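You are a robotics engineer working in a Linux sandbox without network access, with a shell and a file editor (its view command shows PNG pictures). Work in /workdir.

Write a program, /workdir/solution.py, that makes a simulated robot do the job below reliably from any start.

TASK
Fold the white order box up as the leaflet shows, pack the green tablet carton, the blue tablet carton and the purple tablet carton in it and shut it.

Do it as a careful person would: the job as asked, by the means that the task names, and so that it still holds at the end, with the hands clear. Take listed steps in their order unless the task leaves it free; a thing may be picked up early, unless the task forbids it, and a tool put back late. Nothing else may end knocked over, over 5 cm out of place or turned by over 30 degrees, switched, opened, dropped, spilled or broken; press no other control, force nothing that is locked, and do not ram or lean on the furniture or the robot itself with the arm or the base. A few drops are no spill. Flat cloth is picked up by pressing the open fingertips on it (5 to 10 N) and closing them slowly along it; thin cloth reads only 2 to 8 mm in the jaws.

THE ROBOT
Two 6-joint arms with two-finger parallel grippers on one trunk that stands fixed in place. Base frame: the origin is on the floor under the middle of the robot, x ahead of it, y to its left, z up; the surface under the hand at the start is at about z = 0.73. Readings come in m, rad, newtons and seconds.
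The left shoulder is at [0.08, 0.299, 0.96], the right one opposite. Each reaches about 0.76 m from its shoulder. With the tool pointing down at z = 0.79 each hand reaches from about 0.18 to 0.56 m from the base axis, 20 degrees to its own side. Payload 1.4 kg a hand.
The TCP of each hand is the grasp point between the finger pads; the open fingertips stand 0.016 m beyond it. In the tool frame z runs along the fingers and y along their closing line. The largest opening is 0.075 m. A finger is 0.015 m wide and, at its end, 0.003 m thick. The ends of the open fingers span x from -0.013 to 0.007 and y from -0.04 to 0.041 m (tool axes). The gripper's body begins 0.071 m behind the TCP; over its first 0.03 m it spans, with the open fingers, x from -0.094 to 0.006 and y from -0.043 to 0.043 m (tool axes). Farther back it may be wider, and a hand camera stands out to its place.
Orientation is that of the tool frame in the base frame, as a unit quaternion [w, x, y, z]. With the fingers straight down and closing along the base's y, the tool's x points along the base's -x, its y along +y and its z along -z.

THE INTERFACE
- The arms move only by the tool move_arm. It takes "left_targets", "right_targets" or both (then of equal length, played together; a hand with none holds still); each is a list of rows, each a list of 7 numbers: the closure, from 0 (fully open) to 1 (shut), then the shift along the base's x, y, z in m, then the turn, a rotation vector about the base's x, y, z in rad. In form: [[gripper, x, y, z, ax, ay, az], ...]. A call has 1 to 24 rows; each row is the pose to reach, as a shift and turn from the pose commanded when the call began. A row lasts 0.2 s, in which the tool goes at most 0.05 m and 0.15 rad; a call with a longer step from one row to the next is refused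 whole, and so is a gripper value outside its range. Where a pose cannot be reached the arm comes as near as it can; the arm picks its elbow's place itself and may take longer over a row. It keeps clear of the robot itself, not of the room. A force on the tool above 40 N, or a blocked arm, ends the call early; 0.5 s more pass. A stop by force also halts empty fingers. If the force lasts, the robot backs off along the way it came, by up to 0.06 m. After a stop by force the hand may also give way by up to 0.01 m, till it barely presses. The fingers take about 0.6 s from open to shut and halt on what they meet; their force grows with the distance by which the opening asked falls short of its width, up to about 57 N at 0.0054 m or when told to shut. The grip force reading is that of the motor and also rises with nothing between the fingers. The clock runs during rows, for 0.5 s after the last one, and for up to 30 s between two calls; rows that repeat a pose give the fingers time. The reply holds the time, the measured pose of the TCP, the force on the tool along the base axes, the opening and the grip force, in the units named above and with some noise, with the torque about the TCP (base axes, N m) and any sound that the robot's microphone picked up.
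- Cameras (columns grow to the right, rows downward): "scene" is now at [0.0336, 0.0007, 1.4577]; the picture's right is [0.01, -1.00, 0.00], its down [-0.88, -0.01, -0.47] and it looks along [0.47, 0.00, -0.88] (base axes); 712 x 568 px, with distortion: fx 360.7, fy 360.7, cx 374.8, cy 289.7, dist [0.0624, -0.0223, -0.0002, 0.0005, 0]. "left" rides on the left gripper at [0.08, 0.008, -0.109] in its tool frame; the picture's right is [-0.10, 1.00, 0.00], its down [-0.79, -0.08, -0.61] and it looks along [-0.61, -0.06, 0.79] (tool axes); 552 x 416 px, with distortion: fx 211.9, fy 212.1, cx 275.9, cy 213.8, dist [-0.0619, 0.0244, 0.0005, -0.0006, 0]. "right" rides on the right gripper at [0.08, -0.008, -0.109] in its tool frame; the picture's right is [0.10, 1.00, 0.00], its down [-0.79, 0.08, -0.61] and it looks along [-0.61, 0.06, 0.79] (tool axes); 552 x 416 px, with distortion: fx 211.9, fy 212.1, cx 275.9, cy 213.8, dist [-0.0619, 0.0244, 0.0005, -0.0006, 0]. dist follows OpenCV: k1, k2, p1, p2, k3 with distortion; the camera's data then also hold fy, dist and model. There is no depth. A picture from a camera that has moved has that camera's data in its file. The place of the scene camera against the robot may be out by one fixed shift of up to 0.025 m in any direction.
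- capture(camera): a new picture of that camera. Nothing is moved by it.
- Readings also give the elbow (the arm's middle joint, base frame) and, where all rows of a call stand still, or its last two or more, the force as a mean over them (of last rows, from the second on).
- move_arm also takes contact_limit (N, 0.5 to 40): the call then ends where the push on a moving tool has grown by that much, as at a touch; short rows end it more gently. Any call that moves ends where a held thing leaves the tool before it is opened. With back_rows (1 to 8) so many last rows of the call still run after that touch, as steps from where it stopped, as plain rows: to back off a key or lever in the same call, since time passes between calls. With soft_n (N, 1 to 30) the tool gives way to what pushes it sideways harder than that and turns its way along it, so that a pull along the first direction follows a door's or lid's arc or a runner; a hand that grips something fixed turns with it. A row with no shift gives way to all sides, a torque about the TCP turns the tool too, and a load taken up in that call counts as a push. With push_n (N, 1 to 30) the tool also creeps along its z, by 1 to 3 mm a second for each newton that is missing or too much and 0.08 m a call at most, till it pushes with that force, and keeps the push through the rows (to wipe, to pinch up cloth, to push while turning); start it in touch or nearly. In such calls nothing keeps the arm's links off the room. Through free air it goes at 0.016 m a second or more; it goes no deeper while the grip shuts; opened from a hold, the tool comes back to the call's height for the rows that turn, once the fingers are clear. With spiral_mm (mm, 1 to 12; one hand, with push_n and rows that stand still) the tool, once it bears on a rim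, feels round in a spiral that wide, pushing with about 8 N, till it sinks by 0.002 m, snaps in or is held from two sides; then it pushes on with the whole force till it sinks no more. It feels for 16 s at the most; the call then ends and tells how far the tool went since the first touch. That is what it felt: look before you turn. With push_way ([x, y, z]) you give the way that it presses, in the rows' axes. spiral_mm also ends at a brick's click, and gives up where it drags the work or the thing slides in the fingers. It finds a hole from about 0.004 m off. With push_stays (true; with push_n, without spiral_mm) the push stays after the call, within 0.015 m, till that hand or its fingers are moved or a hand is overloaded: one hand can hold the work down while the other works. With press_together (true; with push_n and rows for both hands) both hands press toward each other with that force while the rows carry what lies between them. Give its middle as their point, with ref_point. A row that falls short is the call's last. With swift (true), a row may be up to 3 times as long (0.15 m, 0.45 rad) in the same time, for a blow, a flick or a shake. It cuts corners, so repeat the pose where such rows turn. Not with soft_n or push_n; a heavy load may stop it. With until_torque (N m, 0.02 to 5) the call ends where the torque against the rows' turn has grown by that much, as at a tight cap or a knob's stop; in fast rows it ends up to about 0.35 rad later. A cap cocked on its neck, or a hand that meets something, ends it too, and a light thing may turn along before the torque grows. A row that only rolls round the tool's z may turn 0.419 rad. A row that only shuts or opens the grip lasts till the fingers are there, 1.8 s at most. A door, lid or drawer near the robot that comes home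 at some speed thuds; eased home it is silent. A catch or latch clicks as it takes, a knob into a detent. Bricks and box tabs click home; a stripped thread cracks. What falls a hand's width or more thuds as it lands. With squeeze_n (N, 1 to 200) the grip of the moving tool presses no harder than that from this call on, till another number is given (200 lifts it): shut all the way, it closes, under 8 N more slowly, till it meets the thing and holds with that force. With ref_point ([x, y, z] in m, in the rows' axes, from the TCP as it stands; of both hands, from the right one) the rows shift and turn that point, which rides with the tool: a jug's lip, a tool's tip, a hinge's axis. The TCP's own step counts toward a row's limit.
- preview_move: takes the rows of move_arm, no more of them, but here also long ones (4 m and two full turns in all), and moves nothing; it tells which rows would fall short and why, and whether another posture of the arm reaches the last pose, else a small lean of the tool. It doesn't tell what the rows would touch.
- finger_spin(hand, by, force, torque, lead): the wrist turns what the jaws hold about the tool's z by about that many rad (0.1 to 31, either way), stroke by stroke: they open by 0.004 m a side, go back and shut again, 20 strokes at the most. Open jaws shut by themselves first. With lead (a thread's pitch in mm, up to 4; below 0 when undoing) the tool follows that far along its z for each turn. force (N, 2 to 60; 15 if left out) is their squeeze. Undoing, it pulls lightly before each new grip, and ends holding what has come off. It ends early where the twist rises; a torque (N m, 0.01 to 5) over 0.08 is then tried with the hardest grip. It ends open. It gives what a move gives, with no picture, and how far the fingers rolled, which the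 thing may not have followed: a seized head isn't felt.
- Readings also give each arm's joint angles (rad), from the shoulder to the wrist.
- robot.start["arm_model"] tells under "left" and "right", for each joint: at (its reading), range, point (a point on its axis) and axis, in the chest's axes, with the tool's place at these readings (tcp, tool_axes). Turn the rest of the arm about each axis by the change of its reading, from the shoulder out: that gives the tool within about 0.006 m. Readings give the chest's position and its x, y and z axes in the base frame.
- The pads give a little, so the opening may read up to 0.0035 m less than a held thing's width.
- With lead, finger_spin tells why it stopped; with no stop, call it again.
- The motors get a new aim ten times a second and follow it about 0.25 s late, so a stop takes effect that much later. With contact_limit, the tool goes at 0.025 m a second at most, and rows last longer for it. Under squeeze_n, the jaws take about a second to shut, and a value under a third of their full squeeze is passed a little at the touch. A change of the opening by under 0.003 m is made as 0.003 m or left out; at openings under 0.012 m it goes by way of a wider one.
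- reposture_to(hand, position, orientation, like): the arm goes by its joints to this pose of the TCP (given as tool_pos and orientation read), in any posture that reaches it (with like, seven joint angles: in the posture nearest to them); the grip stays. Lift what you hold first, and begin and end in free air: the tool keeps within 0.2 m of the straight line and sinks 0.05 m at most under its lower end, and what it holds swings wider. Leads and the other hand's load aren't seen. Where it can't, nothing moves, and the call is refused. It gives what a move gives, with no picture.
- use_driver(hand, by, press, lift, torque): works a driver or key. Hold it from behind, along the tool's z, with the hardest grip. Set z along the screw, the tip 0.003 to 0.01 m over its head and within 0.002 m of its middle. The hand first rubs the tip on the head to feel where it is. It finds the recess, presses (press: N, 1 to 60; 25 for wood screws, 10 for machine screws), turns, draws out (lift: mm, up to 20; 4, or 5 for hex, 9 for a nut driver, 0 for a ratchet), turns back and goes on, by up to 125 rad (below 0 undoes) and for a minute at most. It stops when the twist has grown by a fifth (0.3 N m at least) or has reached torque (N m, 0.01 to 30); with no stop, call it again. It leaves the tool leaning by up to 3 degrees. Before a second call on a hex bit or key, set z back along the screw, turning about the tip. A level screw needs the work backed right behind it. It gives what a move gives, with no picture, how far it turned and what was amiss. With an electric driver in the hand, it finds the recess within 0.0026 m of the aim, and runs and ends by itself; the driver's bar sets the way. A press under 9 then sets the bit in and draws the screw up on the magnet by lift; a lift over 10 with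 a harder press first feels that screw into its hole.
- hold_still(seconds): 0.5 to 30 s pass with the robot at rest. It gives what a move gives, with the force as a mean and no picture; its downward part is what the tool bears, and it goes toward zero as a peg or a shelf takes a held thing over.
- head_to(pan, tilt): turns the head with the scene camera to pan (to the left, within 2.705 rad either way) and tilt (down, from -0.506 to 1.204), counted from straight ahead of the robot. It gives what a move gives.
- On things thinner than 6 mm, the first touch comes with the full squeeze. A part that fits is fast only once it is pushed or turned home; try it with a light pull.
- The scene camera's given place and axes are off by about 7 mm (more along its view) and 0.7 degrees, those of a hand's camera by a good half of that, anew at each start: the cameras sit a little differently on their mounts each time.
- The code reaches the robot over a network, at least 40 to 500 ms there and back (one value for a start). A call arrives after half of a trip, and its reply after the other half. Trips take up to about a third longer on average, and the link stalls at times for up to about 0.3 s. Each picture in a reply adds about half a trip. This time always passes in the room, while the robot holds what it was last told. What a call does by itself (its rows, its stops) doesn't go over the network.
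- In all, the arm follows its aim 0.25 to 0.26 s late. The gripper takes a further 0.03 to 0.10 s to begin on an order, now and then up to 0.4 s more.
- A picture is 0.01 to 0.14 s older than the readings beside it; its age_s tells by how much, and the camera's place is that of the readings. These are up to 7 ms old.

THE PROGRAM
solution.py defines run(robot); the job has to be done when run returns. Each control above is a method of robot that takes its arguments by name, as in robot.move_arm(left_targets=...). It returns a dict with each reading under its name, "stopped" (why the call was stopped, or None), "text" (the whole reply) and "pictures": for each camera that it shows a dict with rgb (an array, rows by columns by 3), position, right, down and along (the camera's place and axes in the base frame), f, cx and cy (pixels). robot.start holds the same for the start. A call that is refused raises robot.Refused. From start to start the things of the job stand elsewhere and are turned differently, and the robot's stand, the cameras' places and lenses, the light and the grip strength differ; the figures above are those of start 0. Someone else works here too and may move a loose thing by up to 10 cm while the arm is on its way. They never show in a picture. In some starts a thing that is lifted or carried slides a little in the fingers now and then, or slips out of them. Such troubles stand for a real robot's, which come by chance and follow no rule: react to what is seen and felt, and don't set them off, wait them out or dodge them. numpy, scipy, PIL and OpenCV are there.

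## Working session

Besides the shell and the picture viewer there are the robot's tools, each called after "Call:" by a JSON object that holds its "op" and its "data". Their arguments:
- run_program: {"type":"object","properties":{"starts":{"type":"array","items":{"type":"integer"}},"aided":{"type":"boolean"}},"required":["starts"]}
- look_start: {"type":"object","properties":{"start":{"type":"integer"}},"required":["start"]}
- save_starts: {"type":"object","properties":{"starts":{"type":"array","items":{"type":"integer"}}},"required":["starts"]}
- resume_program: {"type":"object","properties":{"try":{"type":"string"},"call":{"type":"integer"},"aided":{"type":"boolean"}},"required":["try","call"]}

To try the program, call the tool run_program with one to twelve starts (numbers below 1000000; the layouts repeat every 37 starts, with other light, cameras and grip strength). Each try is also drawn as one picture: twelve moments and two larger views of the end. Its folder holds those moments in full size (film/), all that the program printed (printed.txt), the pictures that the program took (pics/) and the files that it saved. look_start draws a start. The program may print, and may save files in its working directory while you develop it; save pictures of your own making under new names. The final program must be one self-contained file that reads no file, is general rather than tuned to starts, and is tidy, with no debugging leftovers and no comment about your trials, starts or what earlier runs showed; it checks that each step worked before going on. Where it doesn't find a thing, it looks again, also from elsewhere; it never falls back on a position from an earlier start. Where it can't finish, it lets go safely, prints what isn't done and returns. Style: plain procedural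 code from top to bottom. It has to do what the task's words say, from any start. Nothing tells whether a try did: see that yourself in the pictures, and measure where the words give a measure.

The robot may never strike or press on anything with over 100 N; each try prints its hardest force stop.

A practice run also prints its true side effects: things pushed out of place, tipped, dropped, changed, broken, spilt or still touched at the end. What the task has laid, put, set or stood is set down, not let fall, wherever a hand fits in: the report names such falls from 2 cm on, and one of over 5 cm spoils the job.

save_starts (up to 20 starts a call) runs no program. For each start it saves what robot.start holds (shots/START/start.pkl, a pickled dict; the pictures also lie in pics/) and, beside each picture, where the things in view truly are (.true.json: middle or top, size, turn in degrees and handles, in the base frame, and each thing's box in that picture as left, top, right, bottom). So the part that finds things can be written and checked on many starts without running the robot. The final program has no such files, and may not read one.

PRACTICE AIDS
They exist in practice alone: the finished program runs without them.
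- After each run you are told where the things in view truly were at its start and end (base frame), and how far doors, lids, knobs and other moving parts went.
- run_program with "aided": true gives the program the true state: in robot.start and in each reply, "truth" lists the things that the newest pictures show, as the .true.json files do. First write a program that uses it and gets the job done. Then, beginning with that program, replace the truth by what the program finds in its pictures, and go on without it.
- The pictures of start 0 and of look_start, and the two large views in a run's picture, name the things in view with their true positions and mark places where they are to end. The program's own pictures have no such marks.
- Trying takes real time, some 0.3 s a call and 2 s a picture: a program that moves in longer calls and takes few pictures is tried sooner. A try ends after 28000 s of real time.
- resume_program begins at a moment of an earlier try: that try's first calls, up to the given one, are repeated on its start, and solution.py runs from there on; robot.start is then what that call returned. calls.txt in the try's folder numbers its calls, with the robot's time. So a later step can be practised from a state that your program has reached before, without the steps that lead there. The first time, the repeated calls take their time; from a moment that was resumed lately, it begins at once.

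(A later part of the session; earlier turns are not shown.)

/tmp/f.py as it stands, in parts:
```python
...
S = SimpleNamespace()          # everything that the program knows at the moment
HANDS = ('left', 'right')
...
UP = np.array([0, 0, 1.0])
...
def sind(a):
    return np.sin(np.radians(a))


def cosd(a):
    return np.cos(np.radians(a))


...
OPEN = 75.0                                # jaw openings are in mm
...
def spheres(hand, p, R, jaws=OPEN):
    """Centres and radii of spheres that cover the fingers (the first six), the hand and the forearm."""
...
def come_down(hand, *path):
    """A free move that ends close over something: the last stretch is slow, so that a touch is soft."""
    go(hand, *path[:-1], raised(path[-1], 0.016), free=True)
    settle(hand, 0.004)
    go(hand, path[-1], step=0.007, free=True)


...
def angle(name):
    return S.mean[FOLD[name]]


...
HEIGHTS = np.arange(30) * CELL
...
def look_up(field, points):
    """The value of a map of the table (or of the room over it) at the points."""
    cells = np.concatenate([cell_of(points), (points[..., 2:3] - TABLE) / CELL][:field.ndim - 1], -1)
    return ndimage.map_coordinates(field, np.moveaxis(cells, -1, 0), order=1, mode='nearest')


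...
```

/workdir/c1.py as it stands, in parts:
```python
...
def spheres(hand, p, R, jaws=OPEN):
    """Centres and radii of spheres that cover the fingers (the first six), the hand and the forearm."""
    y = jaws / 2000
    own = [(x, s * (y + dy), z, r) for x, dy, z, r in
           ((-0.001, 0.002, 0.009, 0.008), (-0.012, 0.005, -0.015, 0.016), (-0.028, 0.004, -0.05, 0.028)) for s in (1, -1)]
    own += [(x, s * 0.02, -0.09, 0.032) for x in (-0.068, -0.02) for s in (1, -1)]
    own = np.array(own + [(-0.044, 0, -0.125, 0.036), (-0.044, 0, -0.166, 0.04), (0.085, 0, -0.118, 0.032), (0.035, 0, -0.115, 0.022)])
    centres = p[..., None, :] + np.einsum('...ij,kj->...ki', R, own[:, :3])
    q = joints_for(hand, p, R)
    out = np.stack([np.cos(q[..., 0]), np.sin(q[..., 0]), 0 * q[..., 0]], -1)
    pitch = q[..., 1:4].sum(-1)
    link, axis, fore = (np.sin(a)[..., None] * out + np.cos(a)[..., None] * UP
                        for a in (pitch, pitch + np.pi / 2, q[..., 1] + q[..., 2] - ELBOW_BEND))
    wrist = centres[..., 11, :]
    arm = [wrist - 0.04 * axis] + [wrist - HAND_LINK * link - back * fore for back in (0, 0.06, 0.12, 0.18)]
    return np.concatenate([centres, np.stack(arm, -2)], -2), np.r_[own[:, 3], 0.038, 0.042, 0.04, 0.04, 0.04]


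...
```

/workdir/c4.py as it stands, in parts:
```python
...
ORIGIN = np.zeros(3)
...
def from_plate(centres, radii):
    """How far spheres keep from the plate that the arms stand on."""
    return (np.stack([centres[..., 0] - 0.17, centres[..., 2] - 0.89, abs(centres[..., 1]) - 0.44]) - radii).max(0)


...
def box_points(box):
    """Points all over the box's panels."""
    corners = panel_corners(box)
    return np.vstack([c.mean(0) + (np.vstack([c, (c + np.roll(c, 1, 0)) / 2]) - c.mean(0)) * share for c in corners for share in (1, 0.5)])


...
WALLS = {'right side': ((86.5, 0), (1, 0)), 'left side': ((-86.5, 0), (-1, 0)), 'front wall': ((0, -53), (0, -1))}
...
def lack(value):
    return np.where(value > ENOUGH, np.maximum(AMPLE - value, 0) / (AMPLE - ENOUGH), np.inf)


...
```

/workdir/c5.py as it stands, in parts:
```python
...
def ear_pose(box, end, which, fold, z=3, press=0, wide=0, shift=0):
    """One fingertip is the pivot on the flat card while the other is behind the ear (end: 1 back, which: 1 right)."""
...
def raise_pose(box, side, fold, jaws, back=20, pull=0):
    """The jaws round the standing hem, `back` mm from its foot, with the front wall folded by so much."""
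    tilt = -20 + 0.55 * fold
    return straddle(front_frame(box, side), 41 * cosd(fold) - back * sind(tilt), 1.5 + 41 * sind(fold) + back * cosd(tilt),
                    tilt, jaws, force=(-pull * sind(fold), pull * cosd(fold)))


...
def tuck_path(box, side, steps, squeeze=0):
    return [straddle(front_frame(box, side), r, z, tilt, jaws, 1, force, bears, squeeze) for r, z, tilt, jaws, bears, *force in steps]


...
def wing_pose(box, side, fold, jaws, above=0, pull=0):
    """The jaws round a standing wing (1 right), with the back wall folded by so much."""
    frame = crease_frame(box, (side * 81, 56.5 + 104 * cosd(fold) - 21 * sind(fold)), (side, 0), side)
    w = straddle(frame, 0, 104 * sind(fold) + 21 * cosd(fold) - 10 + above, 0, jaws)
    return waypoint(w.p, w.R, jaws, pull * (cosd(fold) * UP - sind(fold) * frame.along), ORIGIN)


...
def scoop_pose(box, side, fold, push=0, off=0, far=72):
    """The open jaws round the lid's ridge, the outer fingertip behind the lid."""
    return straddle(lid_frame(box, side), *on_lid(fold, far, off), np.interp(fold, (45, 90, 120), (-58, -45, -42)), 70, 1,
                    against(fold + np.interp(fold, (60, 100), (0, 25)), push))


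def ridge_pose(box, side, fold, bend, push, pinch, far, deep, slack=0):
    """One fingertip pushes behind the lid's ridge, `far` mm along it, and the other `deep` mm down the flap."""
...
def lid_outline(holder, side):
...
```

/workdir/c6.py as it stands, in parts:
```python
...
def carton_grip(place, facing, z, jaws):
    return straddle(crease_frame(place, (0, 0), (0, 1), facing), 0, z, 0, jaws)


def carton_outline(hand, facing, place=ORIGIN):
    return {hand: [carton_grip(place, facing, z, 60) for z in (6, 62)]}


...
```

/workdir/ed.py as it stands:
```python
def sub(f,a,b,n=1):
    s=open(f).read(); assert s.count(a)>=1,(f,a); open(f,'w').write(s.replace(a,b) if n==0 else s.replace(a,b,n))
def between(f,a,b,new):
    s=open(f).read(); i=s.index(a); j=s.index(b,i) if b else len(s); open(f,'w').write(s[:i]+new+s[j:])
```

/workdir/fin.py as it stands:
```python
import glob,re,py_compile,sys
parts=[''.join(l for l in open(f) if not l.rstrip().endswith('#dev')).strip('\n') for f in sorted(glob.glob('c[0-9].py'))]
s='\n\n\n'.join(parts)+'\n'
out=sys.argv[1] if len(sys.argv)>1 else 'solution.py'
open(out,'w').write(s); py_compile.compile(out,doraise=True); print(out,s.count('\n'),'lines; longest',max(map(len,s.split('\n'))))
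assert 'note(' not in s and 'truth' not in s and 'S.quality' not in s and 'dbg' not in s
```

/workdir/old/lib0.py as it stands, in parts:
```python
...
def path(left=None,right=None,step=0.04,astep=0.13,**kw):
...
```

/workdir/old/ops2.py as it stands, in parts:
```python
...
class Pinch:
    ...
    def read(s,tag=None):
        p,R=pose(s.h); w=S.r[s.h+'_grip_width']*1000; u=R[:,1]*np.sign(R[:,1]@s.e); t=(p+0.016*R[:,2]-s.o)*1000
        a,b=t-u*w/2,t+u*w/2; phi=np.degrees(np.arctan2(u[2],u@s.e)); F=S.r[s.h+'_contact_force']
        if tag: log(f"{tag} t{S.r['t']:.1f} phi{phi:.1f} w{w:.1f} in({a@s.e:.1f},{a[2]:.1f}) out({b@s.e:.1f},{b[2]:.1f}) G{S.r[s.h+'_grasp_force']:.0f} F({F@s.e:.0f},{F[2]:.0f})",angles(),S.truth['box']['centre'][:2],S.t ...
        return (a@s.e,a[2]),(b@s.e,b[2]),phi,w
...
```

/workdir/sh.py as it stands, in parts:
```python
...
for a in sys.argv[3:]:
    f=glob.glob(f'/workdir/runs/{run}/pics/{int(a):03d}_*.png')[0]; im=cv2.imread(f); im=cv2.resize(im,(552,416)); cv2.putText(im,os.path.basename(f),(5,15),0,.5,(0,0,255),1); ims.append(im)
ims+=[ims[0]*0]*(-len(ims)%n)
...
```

```bash
cd /workdir && python3 fin.py /tmp/before.py && cat > /tmp/wrap.py <<'EOF'
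import sys; sys.path.insert(0,'/workdir')
from ed import *
sub('c1.py',"(-0.044, 0, -0.166, 0.04), (0.085","(-0.044, 0, -0.166, 0.04),\n                          (0.085")
sub('c4.py',"- c.mean(0)) * share for c in corners for share in (1, 0.5)])","- c.mean(0)) * share\n                      for c in corners for share in (1, 0.5)])")
EOF
python3 /tmp/wrap.py; grep -nE -B1 -A1 '^.{131,}$' c?.py | grep -v '#dev$' | cut -c1-200
```

```text
/tmp/before.py 2122 lines; longest 171
c4.py-335-
c4.py:336:    holds = [(hand, name, facing) for hand in HANDS for name in WALLS if angle(name) > 50 and (name in S.done or 'front' in S.done)
c4.py:337:             for facing in (1, -1) if name == 'front wall' or angle('back wall') < 40] + [(hand, None, None) for hand in HANDS if not S.packed]
c4.py-338-    edges = []
--
c4.py-359-    lacks = np.array(list(lacks.values()))
c4.py:360:    total = cost[ends] + 40 * lacks.min(0) + 8 * lack(lying[ends]) + np.minimum(40 * lacks, 22).sum(0) - np.minimum(40 * lacks.min(0), 22)
c4.py-361-    total += 3000 * np.maximum(-from_edge(places[ends]), 0)
--
c4.py-366-        route.insert(0, previous[route[0]])
c4.py-368-    if len(route) > 1:
--
c5.py-59-        span = flush + width * cosd(lead)
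c5.py:60:        path.append(straddle(frame, -reach, height, tilt, span, -1, force, -0.5 if flat and not share else -1, min(16, span - flush)))
c5.py-61-    go(hand, *path, swing=0.14, squeeze_n=16)
--
c5.py-118-    behind = 1.5 + 4 * (fold > 60) + wide
c5.py:119:    push = np.array([which * (86.5 - 34 * sind(fold) + behind * cosd(fold)), end * (53.3 + 34 * cosd(fold) + behind * sind(fold))])
c5.py-120-    span = np.linalg.norm(push - pivot)
--
c5.py-127-    return [way(ear_name(end, which), fold_ear, (hand, end, which),
c5.py:128:                {hand: [ear_pose(ORIGIN, end, which, 0, 55, wide=25)] + [ear_pose(ORIGIN, end, which, fold, 3, 14) for fold in (0, 90, 160)]})
c5.py-129-            for end in (1, -1) for which in (1, -1) for hand in HANDS]
--
c5.py-139-    shift = np.clip(38 * cosd(angle(side)) - 34 * sind(angle(name) - 10) - 3, 0, 25)
c5.py:140:    come_down(hand, ear_pose(box, end, which, 0, 55, wide=25), *[ear_pose(box, end, which, 0, z, wide=25, shift=shift) for z in (55, 14)])
c5.py-141-    go(hand, ear_pose(box, end, which, 0, 11, wide=25), step=0.007, free=True)
--
c5.py-168-    frame = crease_frame(box, (15 * side, 0), (0, 1), -side)
c5.py:169:    return [straddle(frame, r, z, -35, 0, force=(0, -push)) for r, z, push in ((45, 60, 0), (27, 14, 0), (25, 4, 0), (25, 4, PRESS))]
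c5.py-170-
--
c5.py-198-        (14, 20, -60, 50, 1, -4, 1), (8, 22, -60, 50, 1, -5, 0), (3.5, 22, -60, 50, 1, -5.5, 0))
c5.py:199:ROLL = ((3.5, 22, -49, 46, 0, -4, -2), (3.5, 22, -37, 43, -1, -2.5, -5), (3.5, 18, -33, 40, -1, -2, -9), (3.5, 12, -32, 37, -1, -2, -13))
c5.py-200-PINCH = ((3, 13, -32, 30, -1, -2, -12), (3, 14, -30, 23, -1, -2, -7), (3, 17, -20, 17, -1, -2, -3))
--
c5.py-205-def tuck_path(box, side, steps, squeeze=0):
c5.py:206:    return [straddle(front_frame(box, side), r, z, tilt, jaws, 1, force, bears, squeeze) for r, z, tilt, jaws, bears, *force in steps]
c5.py-207-
--
c5.py-222-            S.last_q[hand] = read_joints(hand)
c5.py-224-    return np.linalg.norm(short)
--
c5.py-234-        follow(hand, [raise_pose(box, side, up, 0, pull=4.5) for up in (20, 45, 65)])
c5.py:235:    go(hand, raise_pose(box, side, fold, 0), *[raise_pose(box, side, fold, 45)] * 3, raise_pose(box, side, fold, OPEN, 70), squeeze_n=200)
c5.py-236-    expect(FOLD['front wall'], fold, 5)
--
c5.py-280-                {holder: hold_path(ORIGIN, side)[::3],
c5.py:281:                 other(holder): [raise_pose(ORIGIN, side, fold, 45, 70) for fold in (0, 65)] + tuck_path(ORIGIN, side, (RISE + ROLL + LOWER + SHUT)[::2])}, 90 + 90 * side)
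c5.py-282-            for holder, side in (('right', 1), ('left', -1))]
--
c5.py-306-# bending the flap in while its edge is high over the front wall, the same with its edge on that wall, and going in.
c5.py:307:BEND_HIGH = ((146, 60, 2, 0.5, 55, 24), (147, 75, 2, 2, 55, 25), (148, 88, 2, 3, 55, 25), (150, 99, 2.5, 3.5, 55, 24), (153, 108, 3, 4, 56, 23))
c5.py:308:BEND_LOW = ((156, 50, 1, 0, 58, 22), (157, 66, 1, 1, 58, 27), (157, 82, 1, 3, 58, 27), (157, 98, 1.5, 4, 58, 26), (157, 112, 2, 5, 56, 24))
c5.py-309-ENTER = ((158, 110, 4, 4.5, 56, 22), (163, 110, 5, 4.5, 56, 19), (168, 106, 6, 4, 56, 16))
--
c5.py-341-    wall, off = min(fold - np.clip(angle('lid'), 0, 56), 90), off + 1.5
c5.py:342:    return np.array([41 * cosd(wall) + far * cosd(fold) + off * sind(fold), 1.5 + 41 * sind(wall) + far * sind(fold) - off * cosd(fold)])
c5.py-343-
--
c5.py-345-def on_flap(fold, bend, far):
c5.py:346:    return on_lid(fold, 103, -1.5) + [far * cosd(fold + bend) + 1.5 * sind(fold + bend), far * sind(fold + bend) - 1.5 * cosd(fold + bend)]
c5.py-347-
--
c5.py-391-def lid_ways():
c5.py:392:    return [way('lid', None, (holder, side), lid_outline(holder, side), 90 + 90 * side) for holder, side in (('left', 1), ('right', -1))]
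c5.py-393-
--
c5.py-404-        go(hand, wing_pose(box, side, 55, 0), wing_pose(box, side, fold, 0))
c5.py:405:    go(hand, *[wing_pose(box, side, fold, 30)] * 3, wing_pose(box, side, fold, 30, 50), wing_pose(box, side, fold, OPEN, 50), squeeze_n=200)
c5.py-406-    see_box(hand, {'back wall': (0, 70)})
--
c5.py-441-    go(worker, *[scoop_pose(box, side, up, 2) for up in range(50, 101, 10) if up > fold])
c5.py:442:    follow(worker, [scoop_pose(box, side, 112, 3), scoop_pose(box, side, 120, 3), ridge_pose(box, side, 124, 60, 1, 2, 70, 14, 4)], 3)
--
c6.py-57-        side = max((1, -1), key=lambda side: free_table(on_box(place, 0, 45 * side, 0)[None], True)[0])
c6.py:58:    above, *stroke = (waypoint(on_box(place, 0, y * side, z), S.aim[hand].R, 0) for y, z in ((-26, 65), (-26, 30), (22, 30), (22, 65)))
c6.py-59-    go(hand, above, above, above, free=True)
--
c6.py-103-    goals = goals[(np.linalg.norm(goals - place, axis=1) > 0.03) & (free_table(goals, False) > 0)]
c6.py:104:    cost = np.linalg.norm(goals - place, axis=1) + 20 * np.maximum(-free_table(np.linspace(place, goals, 12)[2:], True), 0).mean(0)
c6.py-105-    cost += 0.1 * np.minimum(lack(grip_ease(hand, goals)[0]), 4)
--
c6.py-115-    S.drawn_with[name].append(R)
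c6.py-117-    rest(other(hand))
--
c6.py-153-        centres, radii = spheres(hand, p, R, 40)
c6.py:154:        clear = [np.minimum((look_up(S.room, centres + height * UP) - radii).min(-1), look_up(S.room, p + height * UP) - 0.03) > 0.012
c6.py-155-                 for height in HEIGHTS]
c6.py-156-        p[:, 2] = ndimage.maximum_filter1d(p[:, 2] + HEIGHTS[np.argmax(clear, 0)], 3)
c6.py:157:        room = min(joint_margin(joints_for(hand, p, R)).min() - 0.05, from_plate(*spheres(hand, p, R, 40)).min(), look_up(S.footing, p).min())
c6.py-158-        if room > 0.01 or not detour:
--
c6.py-170-    settle(hand)
c6.py:171:    go(hand, carton_grip(above, facing, z + 11, 0), carton_grip(place, facing, z + 8, 0), carton_grip(place, facing, z + 4, 0), step=0.008)
--
c6.py-207-    hand = best if best in takers else takers[0]
c6.py:208:    spot = spots[((worth[hand] if hand == best else np.minimum(*eases.values())) - 0.2 * np.hypot(*(spots - place)[:, :2].T)).argmax()]
c6.py-209-    facing = grip_ease(hand, place)[1][0]
--
c6.py-248-        free = [x for x in PLACES_INSIDE if x not in S.packed][:2 if 0 in S.packed else 1]
c6.py:249:        hand, x, end = bring([way(name + ' carton', None, (hand, x, end), carton_outline(hand, facings[hand], place_inside(ORIGIN, x, end)))
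c6.py-250-                              for hand in facings for x in free for end in (1, -1)]).arguments
```

```bash
cd /workdir && cat > /tmp/wrap.py <<'EOF'
import sys; sys.path.insert(0,'/workdir')
from ed import *
def br(f,a,b,n): sub(f,a+' '+b,a+'\n'+' '*n+b)
br('c4.py',"for name in WALLS","if angle(name) > 50 and (name in S.done",13)
sub('c4.py',"angle('back wall') < 40] + [(hand, None, None) for hand in HANDS if not S.packed]","angle('back wall') < 40]\n    holds += [(hand, None, None) for hand in HANDS if not S.packed]")
sub('c4.py',"8 * lack(lying[ends]) + np.minimum(40","8 * lack(lying[ends])\n    total += np.minimum(40")
br('c5.py',"tilt, span, -1, force,","-0.5 if flat and not share",29)
br('c5.py',"behind * cosd(fold)),","end * (53.3",21)
br('c5.py',"{hand: [ear_pose(ORIGIN, end, which, 0, 55, wide=25)]","+ [ear_pose(ORIGIN",17)
br('c5.py',"come_down(hand, ear_pose(box, end, which, 0, 55, wide=25),","*[ear_pose(box",14)
br('c5.py',"force=(0, -push))","for r, z, push in ((45, 60, 0)",12)
br('c5.py',"(3.5, 18, -33, 40, -1, -2, -9),","(3.5, 12, -32, 37",8)
br('c5.py',"1, force, bears, squeeze)","for r, z, tilt, jaws",12)
br('c5.py',"*[raise_pose(box, side, fold, 45)] * 3,","raise_pose(box, side, fold, OPEN, 70)",7)
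br('c5.py',"for fold in (0, 65)]","+ tuck_path(ORIGIN",17)
br('c5.py',"(150, 99, 2.5, 3.5, 55, 24),","(153, 108",13)
br('c5.py',"(157, 98, 1.5, 4, 58, 26),","(157, 112",12)
br('c5.py',"+ off * sind(fold),","1.5 + 41 * sind(wall)",21)
br('c5.py',"1.5 * sind(fold + bend),","far * sind(fold + bend)",38)
br('c5.py',"lid_outline(holder, side), 90 + 90 * side)","for holder, side in",12)
br('c5.py',"wing_pose(box, side, fold, 30, 50),","wing_pose(box, side, fold, OPEN, 50)",7)
br('c5.py',"scoop_pose(box, side, 120, 3),","ridge_pose(box, side, 124",20)
br('c6.py',"S.aim[hand].R, 0)","for y, z in ((-26, 65)",22)
sub('c6.py',"cost = np.linalg.norm(goals - place, axis=1) + 20 *","cost = np.linalg.norm(goals - place, axis=1)\n    cost += 20 *")
sub('c6.py',"- radii).min(-1), look_up(S.room, p + height * UP) - 0.03) > 0.012\n                 for height in HEIGHTS]","- radii).min(-1),\n                            look_up(S.room, p + height * UP) - 0.03) > 0.012 for height in HEIGHTS]")
br('c6.py',"from_plate(*spheres(hand, p, R, 40)).min(),","look_up(S.footing, p).min())",19)
br('c6.py',"carton_grip(place, facing, z + 8, 0),","carton_grip(place, facing, z + 4, 0), step=0.008)",7)
sub('c6.py',"    spot = spots[((worth[hand] if hand == best else np.minimum(*eases.values())) - 0.2 *","    merit = worth[hand] if hand == best else np.minimum(*eases.values())\n    spot = spots[(merit - 0.2 *")
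br('c6.py',"None, (hand, x, end),","carton_outline(hand, facings[hand], place_inside",34)
EOF
python3 /tmp/wrap.py; python3 fin.py /tmp/after.py; python3 lint.py /tmp/after.py; python3 - <<'EOF'
import ast,difflib
a=ast.unparse(ast.parse(open('/tmp/before.py').read())).split('\n'); b=ast.unparse(ast.parse(open('/tmp/after.py').read())).split('\n')
print('\n'.join(l[:260] for l in difflib.unified_diff(a,b,lineterm='',n=0)))
EOF
```

```text
/tmp/after.py 2149 lines; longest 130
S never read set() never set set()
{100: 219, 110: 116, 120: 42, 125: 15, 130: 0, 140: 0, 150: 0}
--- 
+++ 
@@ -992 +992,2 @@
-    holds = [(hand, name, facing) for hand in HANDS for name in WALLS if angle(name) > 50 and (name in S.done or 'front' in S.done) for facing in (1, -1) if name == 'front wall' or angle('back wall') < 40] + [(hand, None, None) for hand in HANDS if not S.pack
+    holds = [(hand, name, facing) for hand in HANDS for name in WALLS if angle(name) > 50 and (name in S.done or 'front' in S.done) for facing in (1, -1) if name == 'front wall' or angle('back wall') < 40]
+    holds += [(hand, None, None) for hand in HANDS if not S.packed]
@@ -1013 +1014,2 @@
-    total = cost[ends] + 40 * lacks.min(0) + 8 * lack(lying[ends]) + np.minimum(40 * lacks, 22).sum(0) - np.minimum(40 * lacks.min(0), 22)
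+    total = cost[ends] + 40 * lacks.min(0) + 8 * lack(lying[ends])
+    total += np.minimum(40 * lacks, 22).sum(0) - np.minimum(40 * lacks.min(0), 22)
@@ -1575 +1577,2 @@
-    cost = np.linalg.norm(goals - place, axis=1) + 20 * np.maximum(-free_table(np.linspace(place, goals, 12)[2:], True), 0).mean(0)
+    cost = np.linalg.norm(goals - place, axis=1)
+    cost += 20 * np.maximum(-free_table(np.linspace(place, goals, 12)[2:], True), 0).mean(0)
@@ -1665 +1668,2 @@
-    spot = spots[((worth[hand] if hand == best else np.minimum(*eases.values())) - 0.2 * np.hypot(*(spots - place)[:, :2].T)).argmax()]
+    merit = worth[hand] if hand == best else np.minimum(*eases.values())
+    spot = spots[(merit - 0.2 * np.hypot(*(spots - place)[:, :2].T)).argmax()]
```

```bash
cd /workdir && grep -n "merit" c?.py | head; python3 fin.py && mkdir -p old/v093 && cp c?.py dev.py old/v093/ && cp solution.py old/v093/solution_final.py && head -30 solution.py
```

```text
c6.py:212:    merit = worth[hand] if hand == best else np.minimum(*eases.values())
c6.py:213:    spot = spots[(merit - 0.2 * np.hypot(*(spots - place)[:, :2].T)).argmax()]
solution.py 2149 lines; longest 130
"""Fold the white order box, pack the three tablet cartons in it and shut it."""
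import re
from contextlib import suppress
from types import SimpleNamespace

import cv2
import numpy as np
from scipy import ndimage, sparse
from scipy.sparse.csgraph import dijkstra
from scipy.spatial.transform import Rotation

S = SimpleNamespace()          # everything that the program knows at the moment
HANDS = ('left', 'right')
TABLE = 0.73
UP = np.array([0, 0, 1.0])


class Stuck(Exception):
    """The job can't go on; the text says what isn't done."""


class Halted(Exception):
    """A move ended before its last waypoint."""


class Moved(Exception):
    """A thing isn't where it was, so the plan has to be made anew."""


def sind(a):
```

Call:
{"op": "run_program", "data": {"starts": [184,185,186,187,188,189,190,191,192,193,194,195]}}

```text
start 184: the program ran to its end; ended at 1254 s after 736 calls; force stops 0; side effects: none; picture: runs/093_start184/film.png
truly, at the start (base frame, m): white order box middle [0.498, 0.104, 0.731], turned -63.0 degrees; green tablet carton middle [0.382, 0.317, 0.738], turned -136.0 degrees; white order box inside top [0.499, 0.105, 0.733], turned -63.0 degrees; blue tablet carton middle [0.531, 0.329, 0.738], turned 123.0 degrees; purple tablet carton middle [0.499, -0.14, 0.738], turned 154.0 degrees; white order box inner wall middle [0.387, 0.047, 0.731], turned to 0.0 degrees (shut 90.0, open 0.0); white order box left front ear middle [0.379, 0.163, 0.731], turned to -0.0 degrees (shut 90.0, open 0.0); white order box wall top middle [0.408, 0.058, 0.731], turned to -0.0 degrees (shut 90.0, open 0.0); white order box left side middle [0.449, 0.2, 0.731], turned to 0.0 degrees (shut 90.0, open 0.0); white order box front wall middle [0.429, 0.069, 0.731], turned to -0.0 degrees (shut 90.0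, open 0.0); white order box right front ear middle [0.477, -0.027, 0.731], turned to -0.0 degrees (shut 90.0, open 0.0); white order box left back ear middle [0.517, 0.235, 0.731], turned to 0.0 degrees (shut 90.0, open 0.0); white order box right side middle [0.547, 0.009, 0.731], turned to 0.0 degrees (shut 90.0, open 0.0); white order box left lid wing middle [0.588, 0.26, 0.731], turned to 0.0 degrees (shut 90.0, open 0.0); white order box back wall middle [0.566, 0.14, 0.731], turned to -0.0 degrees (shut 90.0, open 0.0); grooved post middle [0.493, -0.324, 0.794], turned -90.0 degrees
truly, at the end (base frame, m): white order box middle [0.381, 0.093, 0.731], turned 3.0 degrees; green tablet carton middle [0.383, 0.1, 0.741], turned 94.0 degrees; white order box inside top [0.381, 0.095, 0.733], turned 3.0 degrees; blue tablet carton middle [0.433, 0.103, 0.741], turned 93.0 degrees; purple tablet carton middle [0.334, 0.097, 0.741], turned -87.0 degrees; grooved post middle [0.493, -0.436, 0.794], turned -90.0 degrees; grooved post middle [0.493, -0.38, 0.794], turned -90.0 degrees
truly, parts that move: white order box inner wall turns from 90 (shut) to 0 (open) degrees: 0 at the start, -2.6 to 110.6 on the way, 96.9 at the end; white order box left front ear turns from 90 (shut) to 0 (open) degrees: -0 at the start, -20.3 to 172 on the way, 89.5 at the end; white order box wall top turns from 90 (shut) to 0 (open) degrees: -0 at the start, -0 to 99.5 on the way, 82.7 at the end; white order box left side turns from 90 (shut) to 0 (open) degrees: 0 at the start, 0 to 143.1 on the way, 89.8 at the end; white order box front wall turns from 90 (shut) to 0 (open) degrees: -0 at the start, -0.3 to 90.6 on the way, 89.4 at the end; white order box right front ear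 turns from 90 (shut) to 0 (open) degrees: -0 at the start, -26.6 to 172 on the way, 89.5 at the end; white order box left back ear turns from 90 (shut) to 0 (open) degrees: 0 at the start, -20.2 to 172 on the way, 94.6 at the end; white order box right side turns from 90 (shut) to 0 (open) degrees: 0 at the start, 0 to 145.4 on the way, 89.7 at the end
The box is folded, packed and shut.

start 185: the program ran to its end; ended at 1274 s after 768 calls; force stops 0; side effects: none; picture: runs/093_start185/film.png
truly, at the start (base frame, m): white order box middle [0.434, 0.044, 0.731], turned 101.0 degrees; green tablet carton middle [0.507, 0.283, 0.738], turned -150.0 degrees; white order box inside top [0.433, 0.043, 0.733], turned 101.0 degrees; blue tablet carton middle [0.34, 0.274, 0.738], turned 31.0 degrees; purple tablet carton middle [0.34, -0.217, 0.738], turned -18.0 degrees; white order box lid flap middle [0.222, 0.002, 0.731], turned to 0.0 degrees (shut 90.0, open 0.0); white order box lid middle [0.288, 0.015, 0.731], turned to -0.0 degrees (shut 90.0, open 0.0); white order box left lid wing middle [0.304, -0.08, 0.731], turned to 0.0 degrees (shut 90.0, open 0.0); white order box back wall middle [0.359, 0.029, 0.731], turned to -0.0 degrees (shut 90.0, open 0.0); white order box left back ear middle [0.38, -0.076, 0.731], turned to 0.0 degrees (shut 90.0, open 0.0); white order box right lid wing middle [0.267, 0.11, 0.731], turned to 0.0 degrees (shut 90.0, open 0.0); white order box right back ear middle [0.339, 0.134, 0.731], turned to 0.0 degrees (shut 90.0, open 0.0); white order box right side middle [0.414, 0.149, 0.731], turned to 0.0 degrees (shut 90.0, open 0.0); white order box left side middle [0.455, -0.061, 0.731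], turned to 0.0 degrees (shut 90.0, open 0.0); white order box right front ear middle [0.491, 0.164, 0.731], turned to -0.0 degrees (shut 90.0, open 0.0); white order box front wall middle [0.51, 0.059, 0.731], turned to -0.0 degrees (shut 90.0, open 0.0)
truly, at the end (base frame, m): white order box middle [0.378, 0.086, 0.731], turned -2.0 degrees; green tablet carton middle [0.377, 0.087, 0.741], turned -94.0 degrees; white order box inside top [0.379, 0.087, 0.733], turned -2.0 degrees; blue tablet carton middle [0.432, 0.088, 0.741], turned 87.0 degrees; purple tablet carton middle [0.328, 0.097, 0.741], turned -93.0 degrees; grooved post middle [0.393, -0.486, 0.794], turned -90.0 degrees; grooved post middle [0.393, -0.43, 0.794], turned -90.0 degrees; grooved post middle [0.393, -0.374, 0.794], turned -90.0 degrees; peg board middle [0.393, -0.43, 0.744], turned -90.0 degrees; battery middle [0.503, -0.485, 0.755], turned -90.0 degrees
truly, parts that move: white order box lid flap turns from 90 (shut) to 0 (open) degrees: 0 at the start, 0 to 111.8 on the way, 84.6 at the end; white order box lid turns from 90 (shut) to 0 (open) degrees: -0 at the start, -4 to 94.4 on the way, 93.8 at the end; white order box left lid wing turns from 90 (shut) to 0 (open) degrees: 0 at the start, 0 to 166.1 on the way, 90.3 at the end; white order box back wall turns from 90 (shut) to 0 (open) degrees: -0 at the start, -0.4 to 90.7 on the way, 87 at the end; white order box left back ear turns from 90 (shut) to 0 (open) degrees: 0 at the start, -24.6 to 160.4 on the way, 90.1 at the end; white order box right lid wing turns from 90 (shut) to 0 (open) degrees: 0 at the start, 0 to 172 on the way, 96.4 at the end; white order box right back ear turns from 90 (shut) to 0 (open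) degrees: 0 at the start, -35 to 172 on the way, 88.4 at the end; white order box right side turns from 90 (shut) to 0 (open) degrees: 0 at the start, 0 to 148 on the way, 89.8 at the end
The box is folded, packed and shut.

start 186: the program ran to its end; ended at 1440 s after 748 calls; force stops 0; side effects: none; picture: runs/093_start186/film.png
truly, at the start (base frame, m): white order box middle [0.291, 0.068, 0.731], turned -67.0 degrees; green tablet carton middle [0.32, 0.284, 0.738], turned 88.0 degrees; white order box inside top [0.292, 0.069, 0.733], turned -67.0 degrees; blue tablet carton middle [0.512, 0.28, 0.738], turned -146.0 degrees; purple tablet carton middle [0.287, -0.189, 0.738], turned 126.0 degrees; white order box left lid wing middle [0.394, 0.216, 0.731], turned to 0.0 degrees (shut 90.0, open 0.0); white order box left back ear middle [0.32, 0.197, 0.731], turned to 0.0 degrees (shut 90.0, open 0.0); white order box right front ear middle [0.259, -0.061, 0.731], turned to -0.0 degrees (shut 90.0, open 0.0); white order box right side middle [0.332, -0.031, 0.731], turned to 0.0 degrees (shut 90.0, open 0.0); white order box left side middle [0.25, 0.167, 0.731], turned to 0.0 degrees (shut 90.0, open 0.0); white order box front wall middle [0.219, 0.039, 0.731], turned to -0.0 degrees (shut 90.0, open 0.0); white order box wall top middle [0.197, 0.03, 0.731], turned to -0.0 degrees (shut 90.0, open 0.0); white order box inner wall middle [0.176, 0.021, 0.731], turned to -0.0 degrees (shut 90.0, open 0.0); white order box lid middle [0.429, 0.126, 0.731], turned to -0.0 degrees (shut 90.0, open 0.0); white order box right back ear middle [0.402, -0.001, 0.731], turned to 0.0 degrees (shut 90.0, open 0.0); white order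 box back wall middle [0.362, 0.098, 0.731], turned to -0.0 degrees (shut 90.0, open 0.0)
truly, at the end (base frame, m): white order box middle [0.385, 0.09, 0.731], turned 7.0 degrees; green tablet carton middle [0.389, 0.092, 0.741], turned -85.0 degrees; white order box inside top [0.385, 0.092, 0.733], turned 7.0 degrees; blue tablet carton middle [0.439, 0.096, 0.741], turned -83.0 degrees; purple tablet carton middle [0.334, 0.097, 0.741], turned 95.0 degrees; grooved post middle [0.343, -0.486, 0.794], turned -90.0 degrees; grooved post middle [0.343, -0.43, 0.794], turned -90.0 degrees; grooved post middle [0.343, -0.374, 0.794], turned -90.0 degrees; peg board middle [0.343, -0.43, 0.744], turned -90.0 degrees; battery middle [0.453, -0.485, 0.755], turned -90.0 degrees; battery middle [0.453, -0.423, 0.755], turned -90.0 degrees
truly, parts that move: white order box left lid wing turns from 90 (shut) to 0 (open) degrees: 0 at the start, 0 to 168.7 on the way, 89.5 at the end; white order box left back ear turns from 90 (shut) to 0 (open) degrees: 0 at the start, -27.9 to 169.5 on the way, 89.3 at the end; white order box right front ear turns from 90 (shut) to 0 (open) degrees: -0 at the start, -23.9 to 172 on the way, 89.5 at the end; white order box right side turns from 90 (shut) to 0 (open) degrees: 0 at the start, 0 to 144.5 on the way, 89.8 at the end; white order box left side turns from 90 (shut) to 0 (open) degrees: 0 at the start, 0 to 146.2 on the way, 89.8 at the end; white order box front wall turns from 90 (shut) to 0 (open) degrees: -0 at the start, -0.7 to 90.8 on the way, 89.3 at the end; white order box wall top turns from 90 (shut) to 0 (open) degrees: -0 at the start, -0 to 98.4 on the way, 82.1 at the end; white order box inner wall turns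 from 90 (shut) to 0 (open) degrees: -0 at the start, -1.7 to 110.6 on the way, 96.8 at the end
The box is folded, packed and shut.

start 187: the program ran to its end; ended at 1246 s after 703 calls; force stops 0; side effects: none; picture: runs/093_start187/film.png
truly, at the start (base frame, m): white order box middle [0.411, 0.079, 0.731], turned -93.0 degrees; green tablet carton middle [0.405, 0.279, 0.738], turned -38.0 degrees; white order box inside top [0.413, 0.079, 0.733], turned -93.0 degrees; blue tablet carton middle [0.623, 0.24, 0.738], turned 139.0 degrees; purple tablet carton middle [0.365, -0.147, 0.738], turned 128.0 degrees; white order box right front ear middle [0.326, -0.023, 0.731], turned to -0.0 degrees (shut 90.0, open 0.0); white order box left front ear middle [0.339, 0.19, 0.731], turned to -0.0 degrees (shut 90.0, open 0.0); white order box left side middle [0.418, 0.186, 0.731], turned to 0.0 degrees (shut 90.0, open 0.0); white order box inner wall middle [0.287, 0.086, 0.731], turned to -0.0 degrees (shut 90.0, open 0.0); white order box wall top middle [0.31, 0.085, 0.731], turned to -0.0 degrees (shut 90.0, open 0.0); white order box right side middle [0.405, -0.028, 0.731], turned to 0.0 degrees (shut 90.0, open 0.0); white order box front wall middle [0.334, 0.083, 0.731], turned to -0.0 degrees (shut 90.0, open 0.0); white order box left back ear middle [0.494, 0.181, 0.731], turned to 0.0 degrees (shut 90.0, open 0.0); white order box right back ear middle [0.482, -0.032, 0.731], turned to 0.0 degrees (shut 90.0, open 0.0); white order box back wall middle [0.489, 0.074, 0.731], turned to -0.0 degrees (shut 90.0, open 0.0); white order box left lid wing middle [0.569, 0.166, 0.731], turned to 0.0 degrees (shut 90.0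, open 0.0)
truly, at the end (base frame, m): white order box middle [0.368, 0.069, 0.731], turned -4.0 degrees; green tablet carton middle [0.369, 0.077, 0.741], turned 85.0 degrees; white order box inside top [0.368, 0.071, 0.733], turned -4.0 degrees; blue tablet carton middle [0.418, 0.07, 0.741], turned -95.0 degrees; purple tablet carton middle [0.321, 0.078, 0.741], turned -95.0 degrees; grooved post middle [0.493, -0.486, 0.794], turned -90.0 degrees; grooved post middle [0.493, -0.43, 0.794], turned -90.0 degrees; grooved post middle [0.493, -0.374, 0.794], turned -90.0 degrees
truly, parts that move: white order box right front ear turns from 90 (shut) to 0 (open) degrees: -0 at the start, -26.5 to 172 on the way, 89.5 at the end; white order box left front ear turns from 90 (shut) to 0 (open) degrees: -0 at the start, -27.9 to 172 on the way, 89.5 at the end; white order box left side turns from 90 (shut) to 0 (open) degrees: 0 at the start, 0 to 145.9 on the way, 89.7 at the end; white order box inner wall turns from 90 (shut) to 0 (open) degrees: -0 at the start, -2.1 to 110.1 on the way, 93.5 at the end; white order box wall top turns from 90 (shut) to 0 (open) degrees: -0 at the start, -0 to 100.8 on the way, 86.4 at the end; white order box right side turns from 90 (shut) to 0 (open) degrees: 0 at the start, 0 to 145.4 on the way, 89.7 at the end; white order box front wall turns from 90 (shut) to 0 (open) degrees: -0 at the start, -0.3 to 90.8 on the way, 89.3 at the end; white order box left back ear turns from 90 (shut) to 0 (open) degrees: 0 at the start, -27.8 to 172 on the way, 91.1 at the end
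The box is folded, packed and shut.

start 188: the program ran to its end; ended at 1395 s after 715 calls; force stops 0; side effects: none; picture: runs/093_start188/film.png
truly, at the start (base frame, m): white order box middle [0.362, 0.041, 0.731], turned -92.0 degrees; green tablet carton middle [0.297, 0.239, 0.738], turned -75.0 degrees; white order box inside top [0.364, 0.041, 0.733], turned -92.0 degrees; blue tablet carton middle [0.568, 0.216, 0.738], turned -68.0 degrees; purple tablet carton middle [0.476, -0.179, 0.738], turned -165.0 degrees; white order box right side middle [0.359, -0.066, 0.731], turned to 0.0 degrees (shut 90.0, open 0.0); white order box right front ear middle [0.28, -0.063, 0.731], turned to -0.0 degrees (shut 90.0, open 0.0); white order box right back ear middle [0.435, -0.068, 0.731], turned to 0.0 degrees (shut 90.0, open 0.0); white order box front wall middle [0.285, 0.044, 0.731], turned to -0.0 degrees (shut 90.0, open 0.0); white order box wall top middle [0.261, 0.045, 0.731], turned to -0.0 degrees (shut 90.0, open 0.0); white order box inner wall middle [0.238, 0.045, 0.731], turned to -0.0 degrees (shut 90.0, open 0.0); white order box left front ear middle [0.287, 0.151, 0.731], turned to -0.0 degrees (shut 90.0, open 0.0); white order box left side middle [0.366, 0.148, 0.731], turned to 0.0 degrees (shut 90.0, open 0.0); white order box back wall middle [0.44, 0.038, 0.731], turned to -0.0 degrees (shut 90.0, open 0.0); white order box right lid wing middle [0.51, -0.061, 0.731], turned to 0.0 degrees (shut 90.0, open 0.0); white order box left back ear middle [0.443, 0.145, 0.731], turned to 0.0 degrees (shut 90.0, open 0.0)
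truly, at the end (base frame, m): white order box middle [0.374, 0.062, 0.731], turned -3.0 degrees; green tablet carton middle [0.371, 0.065, 0.741], turned -94.0 degrees; white order box inside top [0.374, 0.064, 0.733], turned -3.0 degrees; blue tablet carton middle [0.322, 0.067, 0.741], turned -92.0 degrees; purple tablet carton middle [0.426, 0.06, 0.741], turned -94.0 degrees; grooved post middle [0.443, -0.536, 0.794], turned -90.0 degrees; grooved post middle [0.443, -0.48, 0.794], turned -90.0 degrees; grooved post middle [0.443, -0.424, 0.794], turned -90.0 degrees; peg board middle [0.443, -0.48, 0.744], turned -90.0 degrees
truly, parts that move: white order box right side turns from 90 (shut) to 0 (open) degrees: 0 at the start, 0 to 140.3 on the way, 89.8 at the end; white order box right front ear turns from 90 (shut) to 0 (open) degrees: -0 at the start, -12.9 to 172 on the way, 89.5 at the end; white order box right back ear turns from 90 (shut) to 0 (open) degrees: 0 at the start, -12.9 to 172 on the way, 88.1 at the end; white order box front wall turns from 90 (shut) to 0 (open) degrees: -0 at the start, -0.6 to 90.6 on the way, 89.3 at the end; white order box wall top turns from 90 (shut) to 0 (open) degrees: -0 at the start, -0.1 to 100.4 on the way, 86 at the end; white order box inner wall turns from 90 (shut) to 0 (open) degrees: -0 at the start, -2.5 to 109.6 on the way, 94.1 at the end; white order box left front ear turns from 90 (shut) to 0 (open) degrees: -0 at the start, -25.5 to 172 on the way, 89.5 at the end; white order box left side turns from 90 (shut) to 0 (open) degrees: 0 at the start, 0 to 145 on the way, 89.8 at the end
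The box is folded, packed and shut.

start 189: the program ran to its end; ended at 1113 s after 688 calls; force stops 0; side effects: none; picture: runs/093_start189/film.png
truly, at the start (base frame, m): white order box middle [0.359, 0.01, 0.731], turned -93.0 degrees; green tablet carton middle [0.303, 0.261, 0.738], turned -142.0 degrees; white order box inside top [0.361, 0.01, 0.733], turned -93.0 degrees; blue tablet carton middle [0.516, 0.187, 0.738], turned -15.0 degrees; purple tablet carton middle [0.472, -0.189, 0.738], turned 132.0 degrees; white order box right front ear middle [0.275, -0.093, 0.731], turned to -0.0 degrees (shut 90.0, open 0.0); white order box left side middle [0.364, 0.117, 0.731], turned to 0.0 degrees (shut 90.0, open 0.0); white order box wall top middle [0.258, 0.015, 0.731], turned to -0.0 degrees (shut 90.0, open 0.0); white order box front wall middle [0.282, 0.014, 0.731], turned to -0.0 degrees (shut 90.0, open 0.0); white order box inner wall middle [0.234, 0.016, 0.731], turned to 0.0 degrees (shut 90.0, open 0.0); white order box left front ear middle [0.285, 0.121, 0.731], turned to -0.0 degrees (shut 90.0, open 0.0); white order box left back ear middle [0.441, 0.113, 0.731], turned to 0.0 degrees (shut 90.0, open 0.0); white order box right side middle [0.354, -0.097, 0.731], turned to 0.0 degrees (shut 90.0, open 0.0); white order box right back ear middle [0.43, -0.1, 0.731], turned to 0.0 degrees (shut 90.0, open 0.0); white order box left lid wing middle [0.515, 0.099, 0.731], turned to 0.0 degrees (shut 90.0, open 0.0); white order box back wall middle [0.436, 0.006, 0.731], turned to -0.0 degrees (shut 90.0, open 0.0)
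truly, at the end (base frame, m): white order box middle [0.392, 0.101, 0.731], turned 10.0 degrees; green tablet carton middle [0.392, 0.103, 0.741], turned 99.0 degrees; white order box inside top [0.392, 0.103, 0.733], turned 10.0 degrees; blue tablet carton middle [0.445, 0.11, 0.741], turned 98.0 degrees; purple tablet carton middle [0.338, 0.093, 0.741], turned -81.0 degrees; grooved post middle [0.393, -0.486, 0.794], turned -90.0 degrees; grooved post middle [0.393, -0.43, 0.794], turned -90.0 degrees; grooved post middle [0.393, -0.374, 0.794], turned -90.0 degrees; peg board middle [0.393, -0.43, 0.744], turned -90.0 degrees; battery middle [0.503, -0.485, 0.755], turned -90.0 degrees
truly, parts that move: white order box right front ear turns from 90 (shut) to 0 (open) degrees: -0 at the start, -20.2 to 170.6 on the way, 89.5 at the end; white order box left side turns from 90 (shut) to 0 (open) degrees: 0 at the start, 0 to 146.4 on the way, 89.7 at the end; white order box wall top turns from 90 (shut) to 0 (open) degrees: -0 at the start, -0 to 98.6 on the way, 85.2 at the end; white order box front wall turns from 90 (shut) to 0 (open) degrees: -0 at the start, -0.3 to 90.6 on the way, 89.3 at the end; white order box inner wall turns from 90 (shut) to 0 (open) degrees: 0 at the start, -1.2 to 109.7 on the way, 94.7 at the end; white order box left front ear turns from 90 (shut) to 0 (open) degrees: -0 at the start, -27.9 to 172 on the way, 89.5 at the end; white order box left back ear turns from 90 (shut) to 0 (open) degrees: 0 at the start, -27.9 to 172 on the way, 90.2 at the end; white order box right side turns from 90 (shut) to 0 (open) degrees: 0 at the start, 0 to 142.2 on the way, 90.1 at the end
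The box is folded, packed and shut.

start 190: the program ran to its end; ended at 1204 s after 664 calls; force stops 0; side effects: none; picture: runs/093_start190/film.png
truly, at the start (base frame, m): white order box middle [0.354, 0.06, 0.731], turned -82.0 degrees; green tablet carton middle [0.279, 0.286, 0.738], turned 71.0 degrees; white order box inside top [0.356, 0.06, 0.733], turned -82.0 degrees; blue tablet carton middle [0.449, 0.258, 0.738], turned 170.0 degrees; purple tablet carton middle [0.396, -0.168, 0.738], turned 154.0 degrees; white order box left side middle [0.339, 0.166, 0.731], turned to 0.0 degrees (shut 90.0, open 0.0); white order box left front ear middle [0.261, 0.154, 0.731], turned to -0.0 degrees (shut 90.0, open 0.0); white order box right front ear middle [0.292, -0.057, 0.731], turned to -0.0 degrees (shut 90.0, open 0.0); white order box left back ear middle [0.415, 0.177, 0.731], turned to 0.0 degrees (shut 90.0, open 0.0); white order box wall top middle [0.254, 0.045, 0.731], turned to -0.0 degrees (shut 90.0, open 0.0); white order box front wall middle [0.278, 0.049, 0.731], turned to -0.0 degrees (shut 90.0, open 0.0); white order box inner wall middle [0.231, 0.042, 0.731], turned to 0.0 degrees (shut 90.0, open 0.0); white order box right side middle [0.37, -0.046, 0.731], turned to 0.0 degrees (shut 90.0, open 0.0); white order box left lid wing middle [0.49, 0.178, 0.731], turned to 0.0 degrees (shut 90.0, open 0.0); white order box back wall middle [0.431, 0.071, 0.731], turned to -0.0 degrees (shut 90.0, open 0.0); white order box right back ear middle [0.446, -0.035, 0.731], turned to 0.0 degrees (shut 90.0, open 0.0)
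truly, at the end (base frame, m): white order box middle [0.363, 0.07, 0.731], turned -4.0 degrees; green tablet carton middle [0.365, 0.074, 0.741], turned 88.0 degrees; white order box inside top [0.363, 0.072, 0.733], turned -4.0 degrees; blue tablet carton middle [0.414, 0.072, 0.741], turned -92.0 degrees; purple tablet carton middle [0.314, 0.081, 0.741], turned 85.0 degrees; grooved post middle [0.343, -0.486, 0.794], turned -90.0 degrees; grooved post middle [0.343, -0.43, 0.794], turned -90.0 degrees; grooved post middle [0.343, -0.374, 0.794], turned -90.0 degrees; peg board middle [0.343, -0.43, 0.744], turned -90.0 degrees; battery middle [0.453, -0.485, 0.755], turned -90.0 degrees; battery middle [0.453, -0.423, 0.755], turned -90.0 degrees
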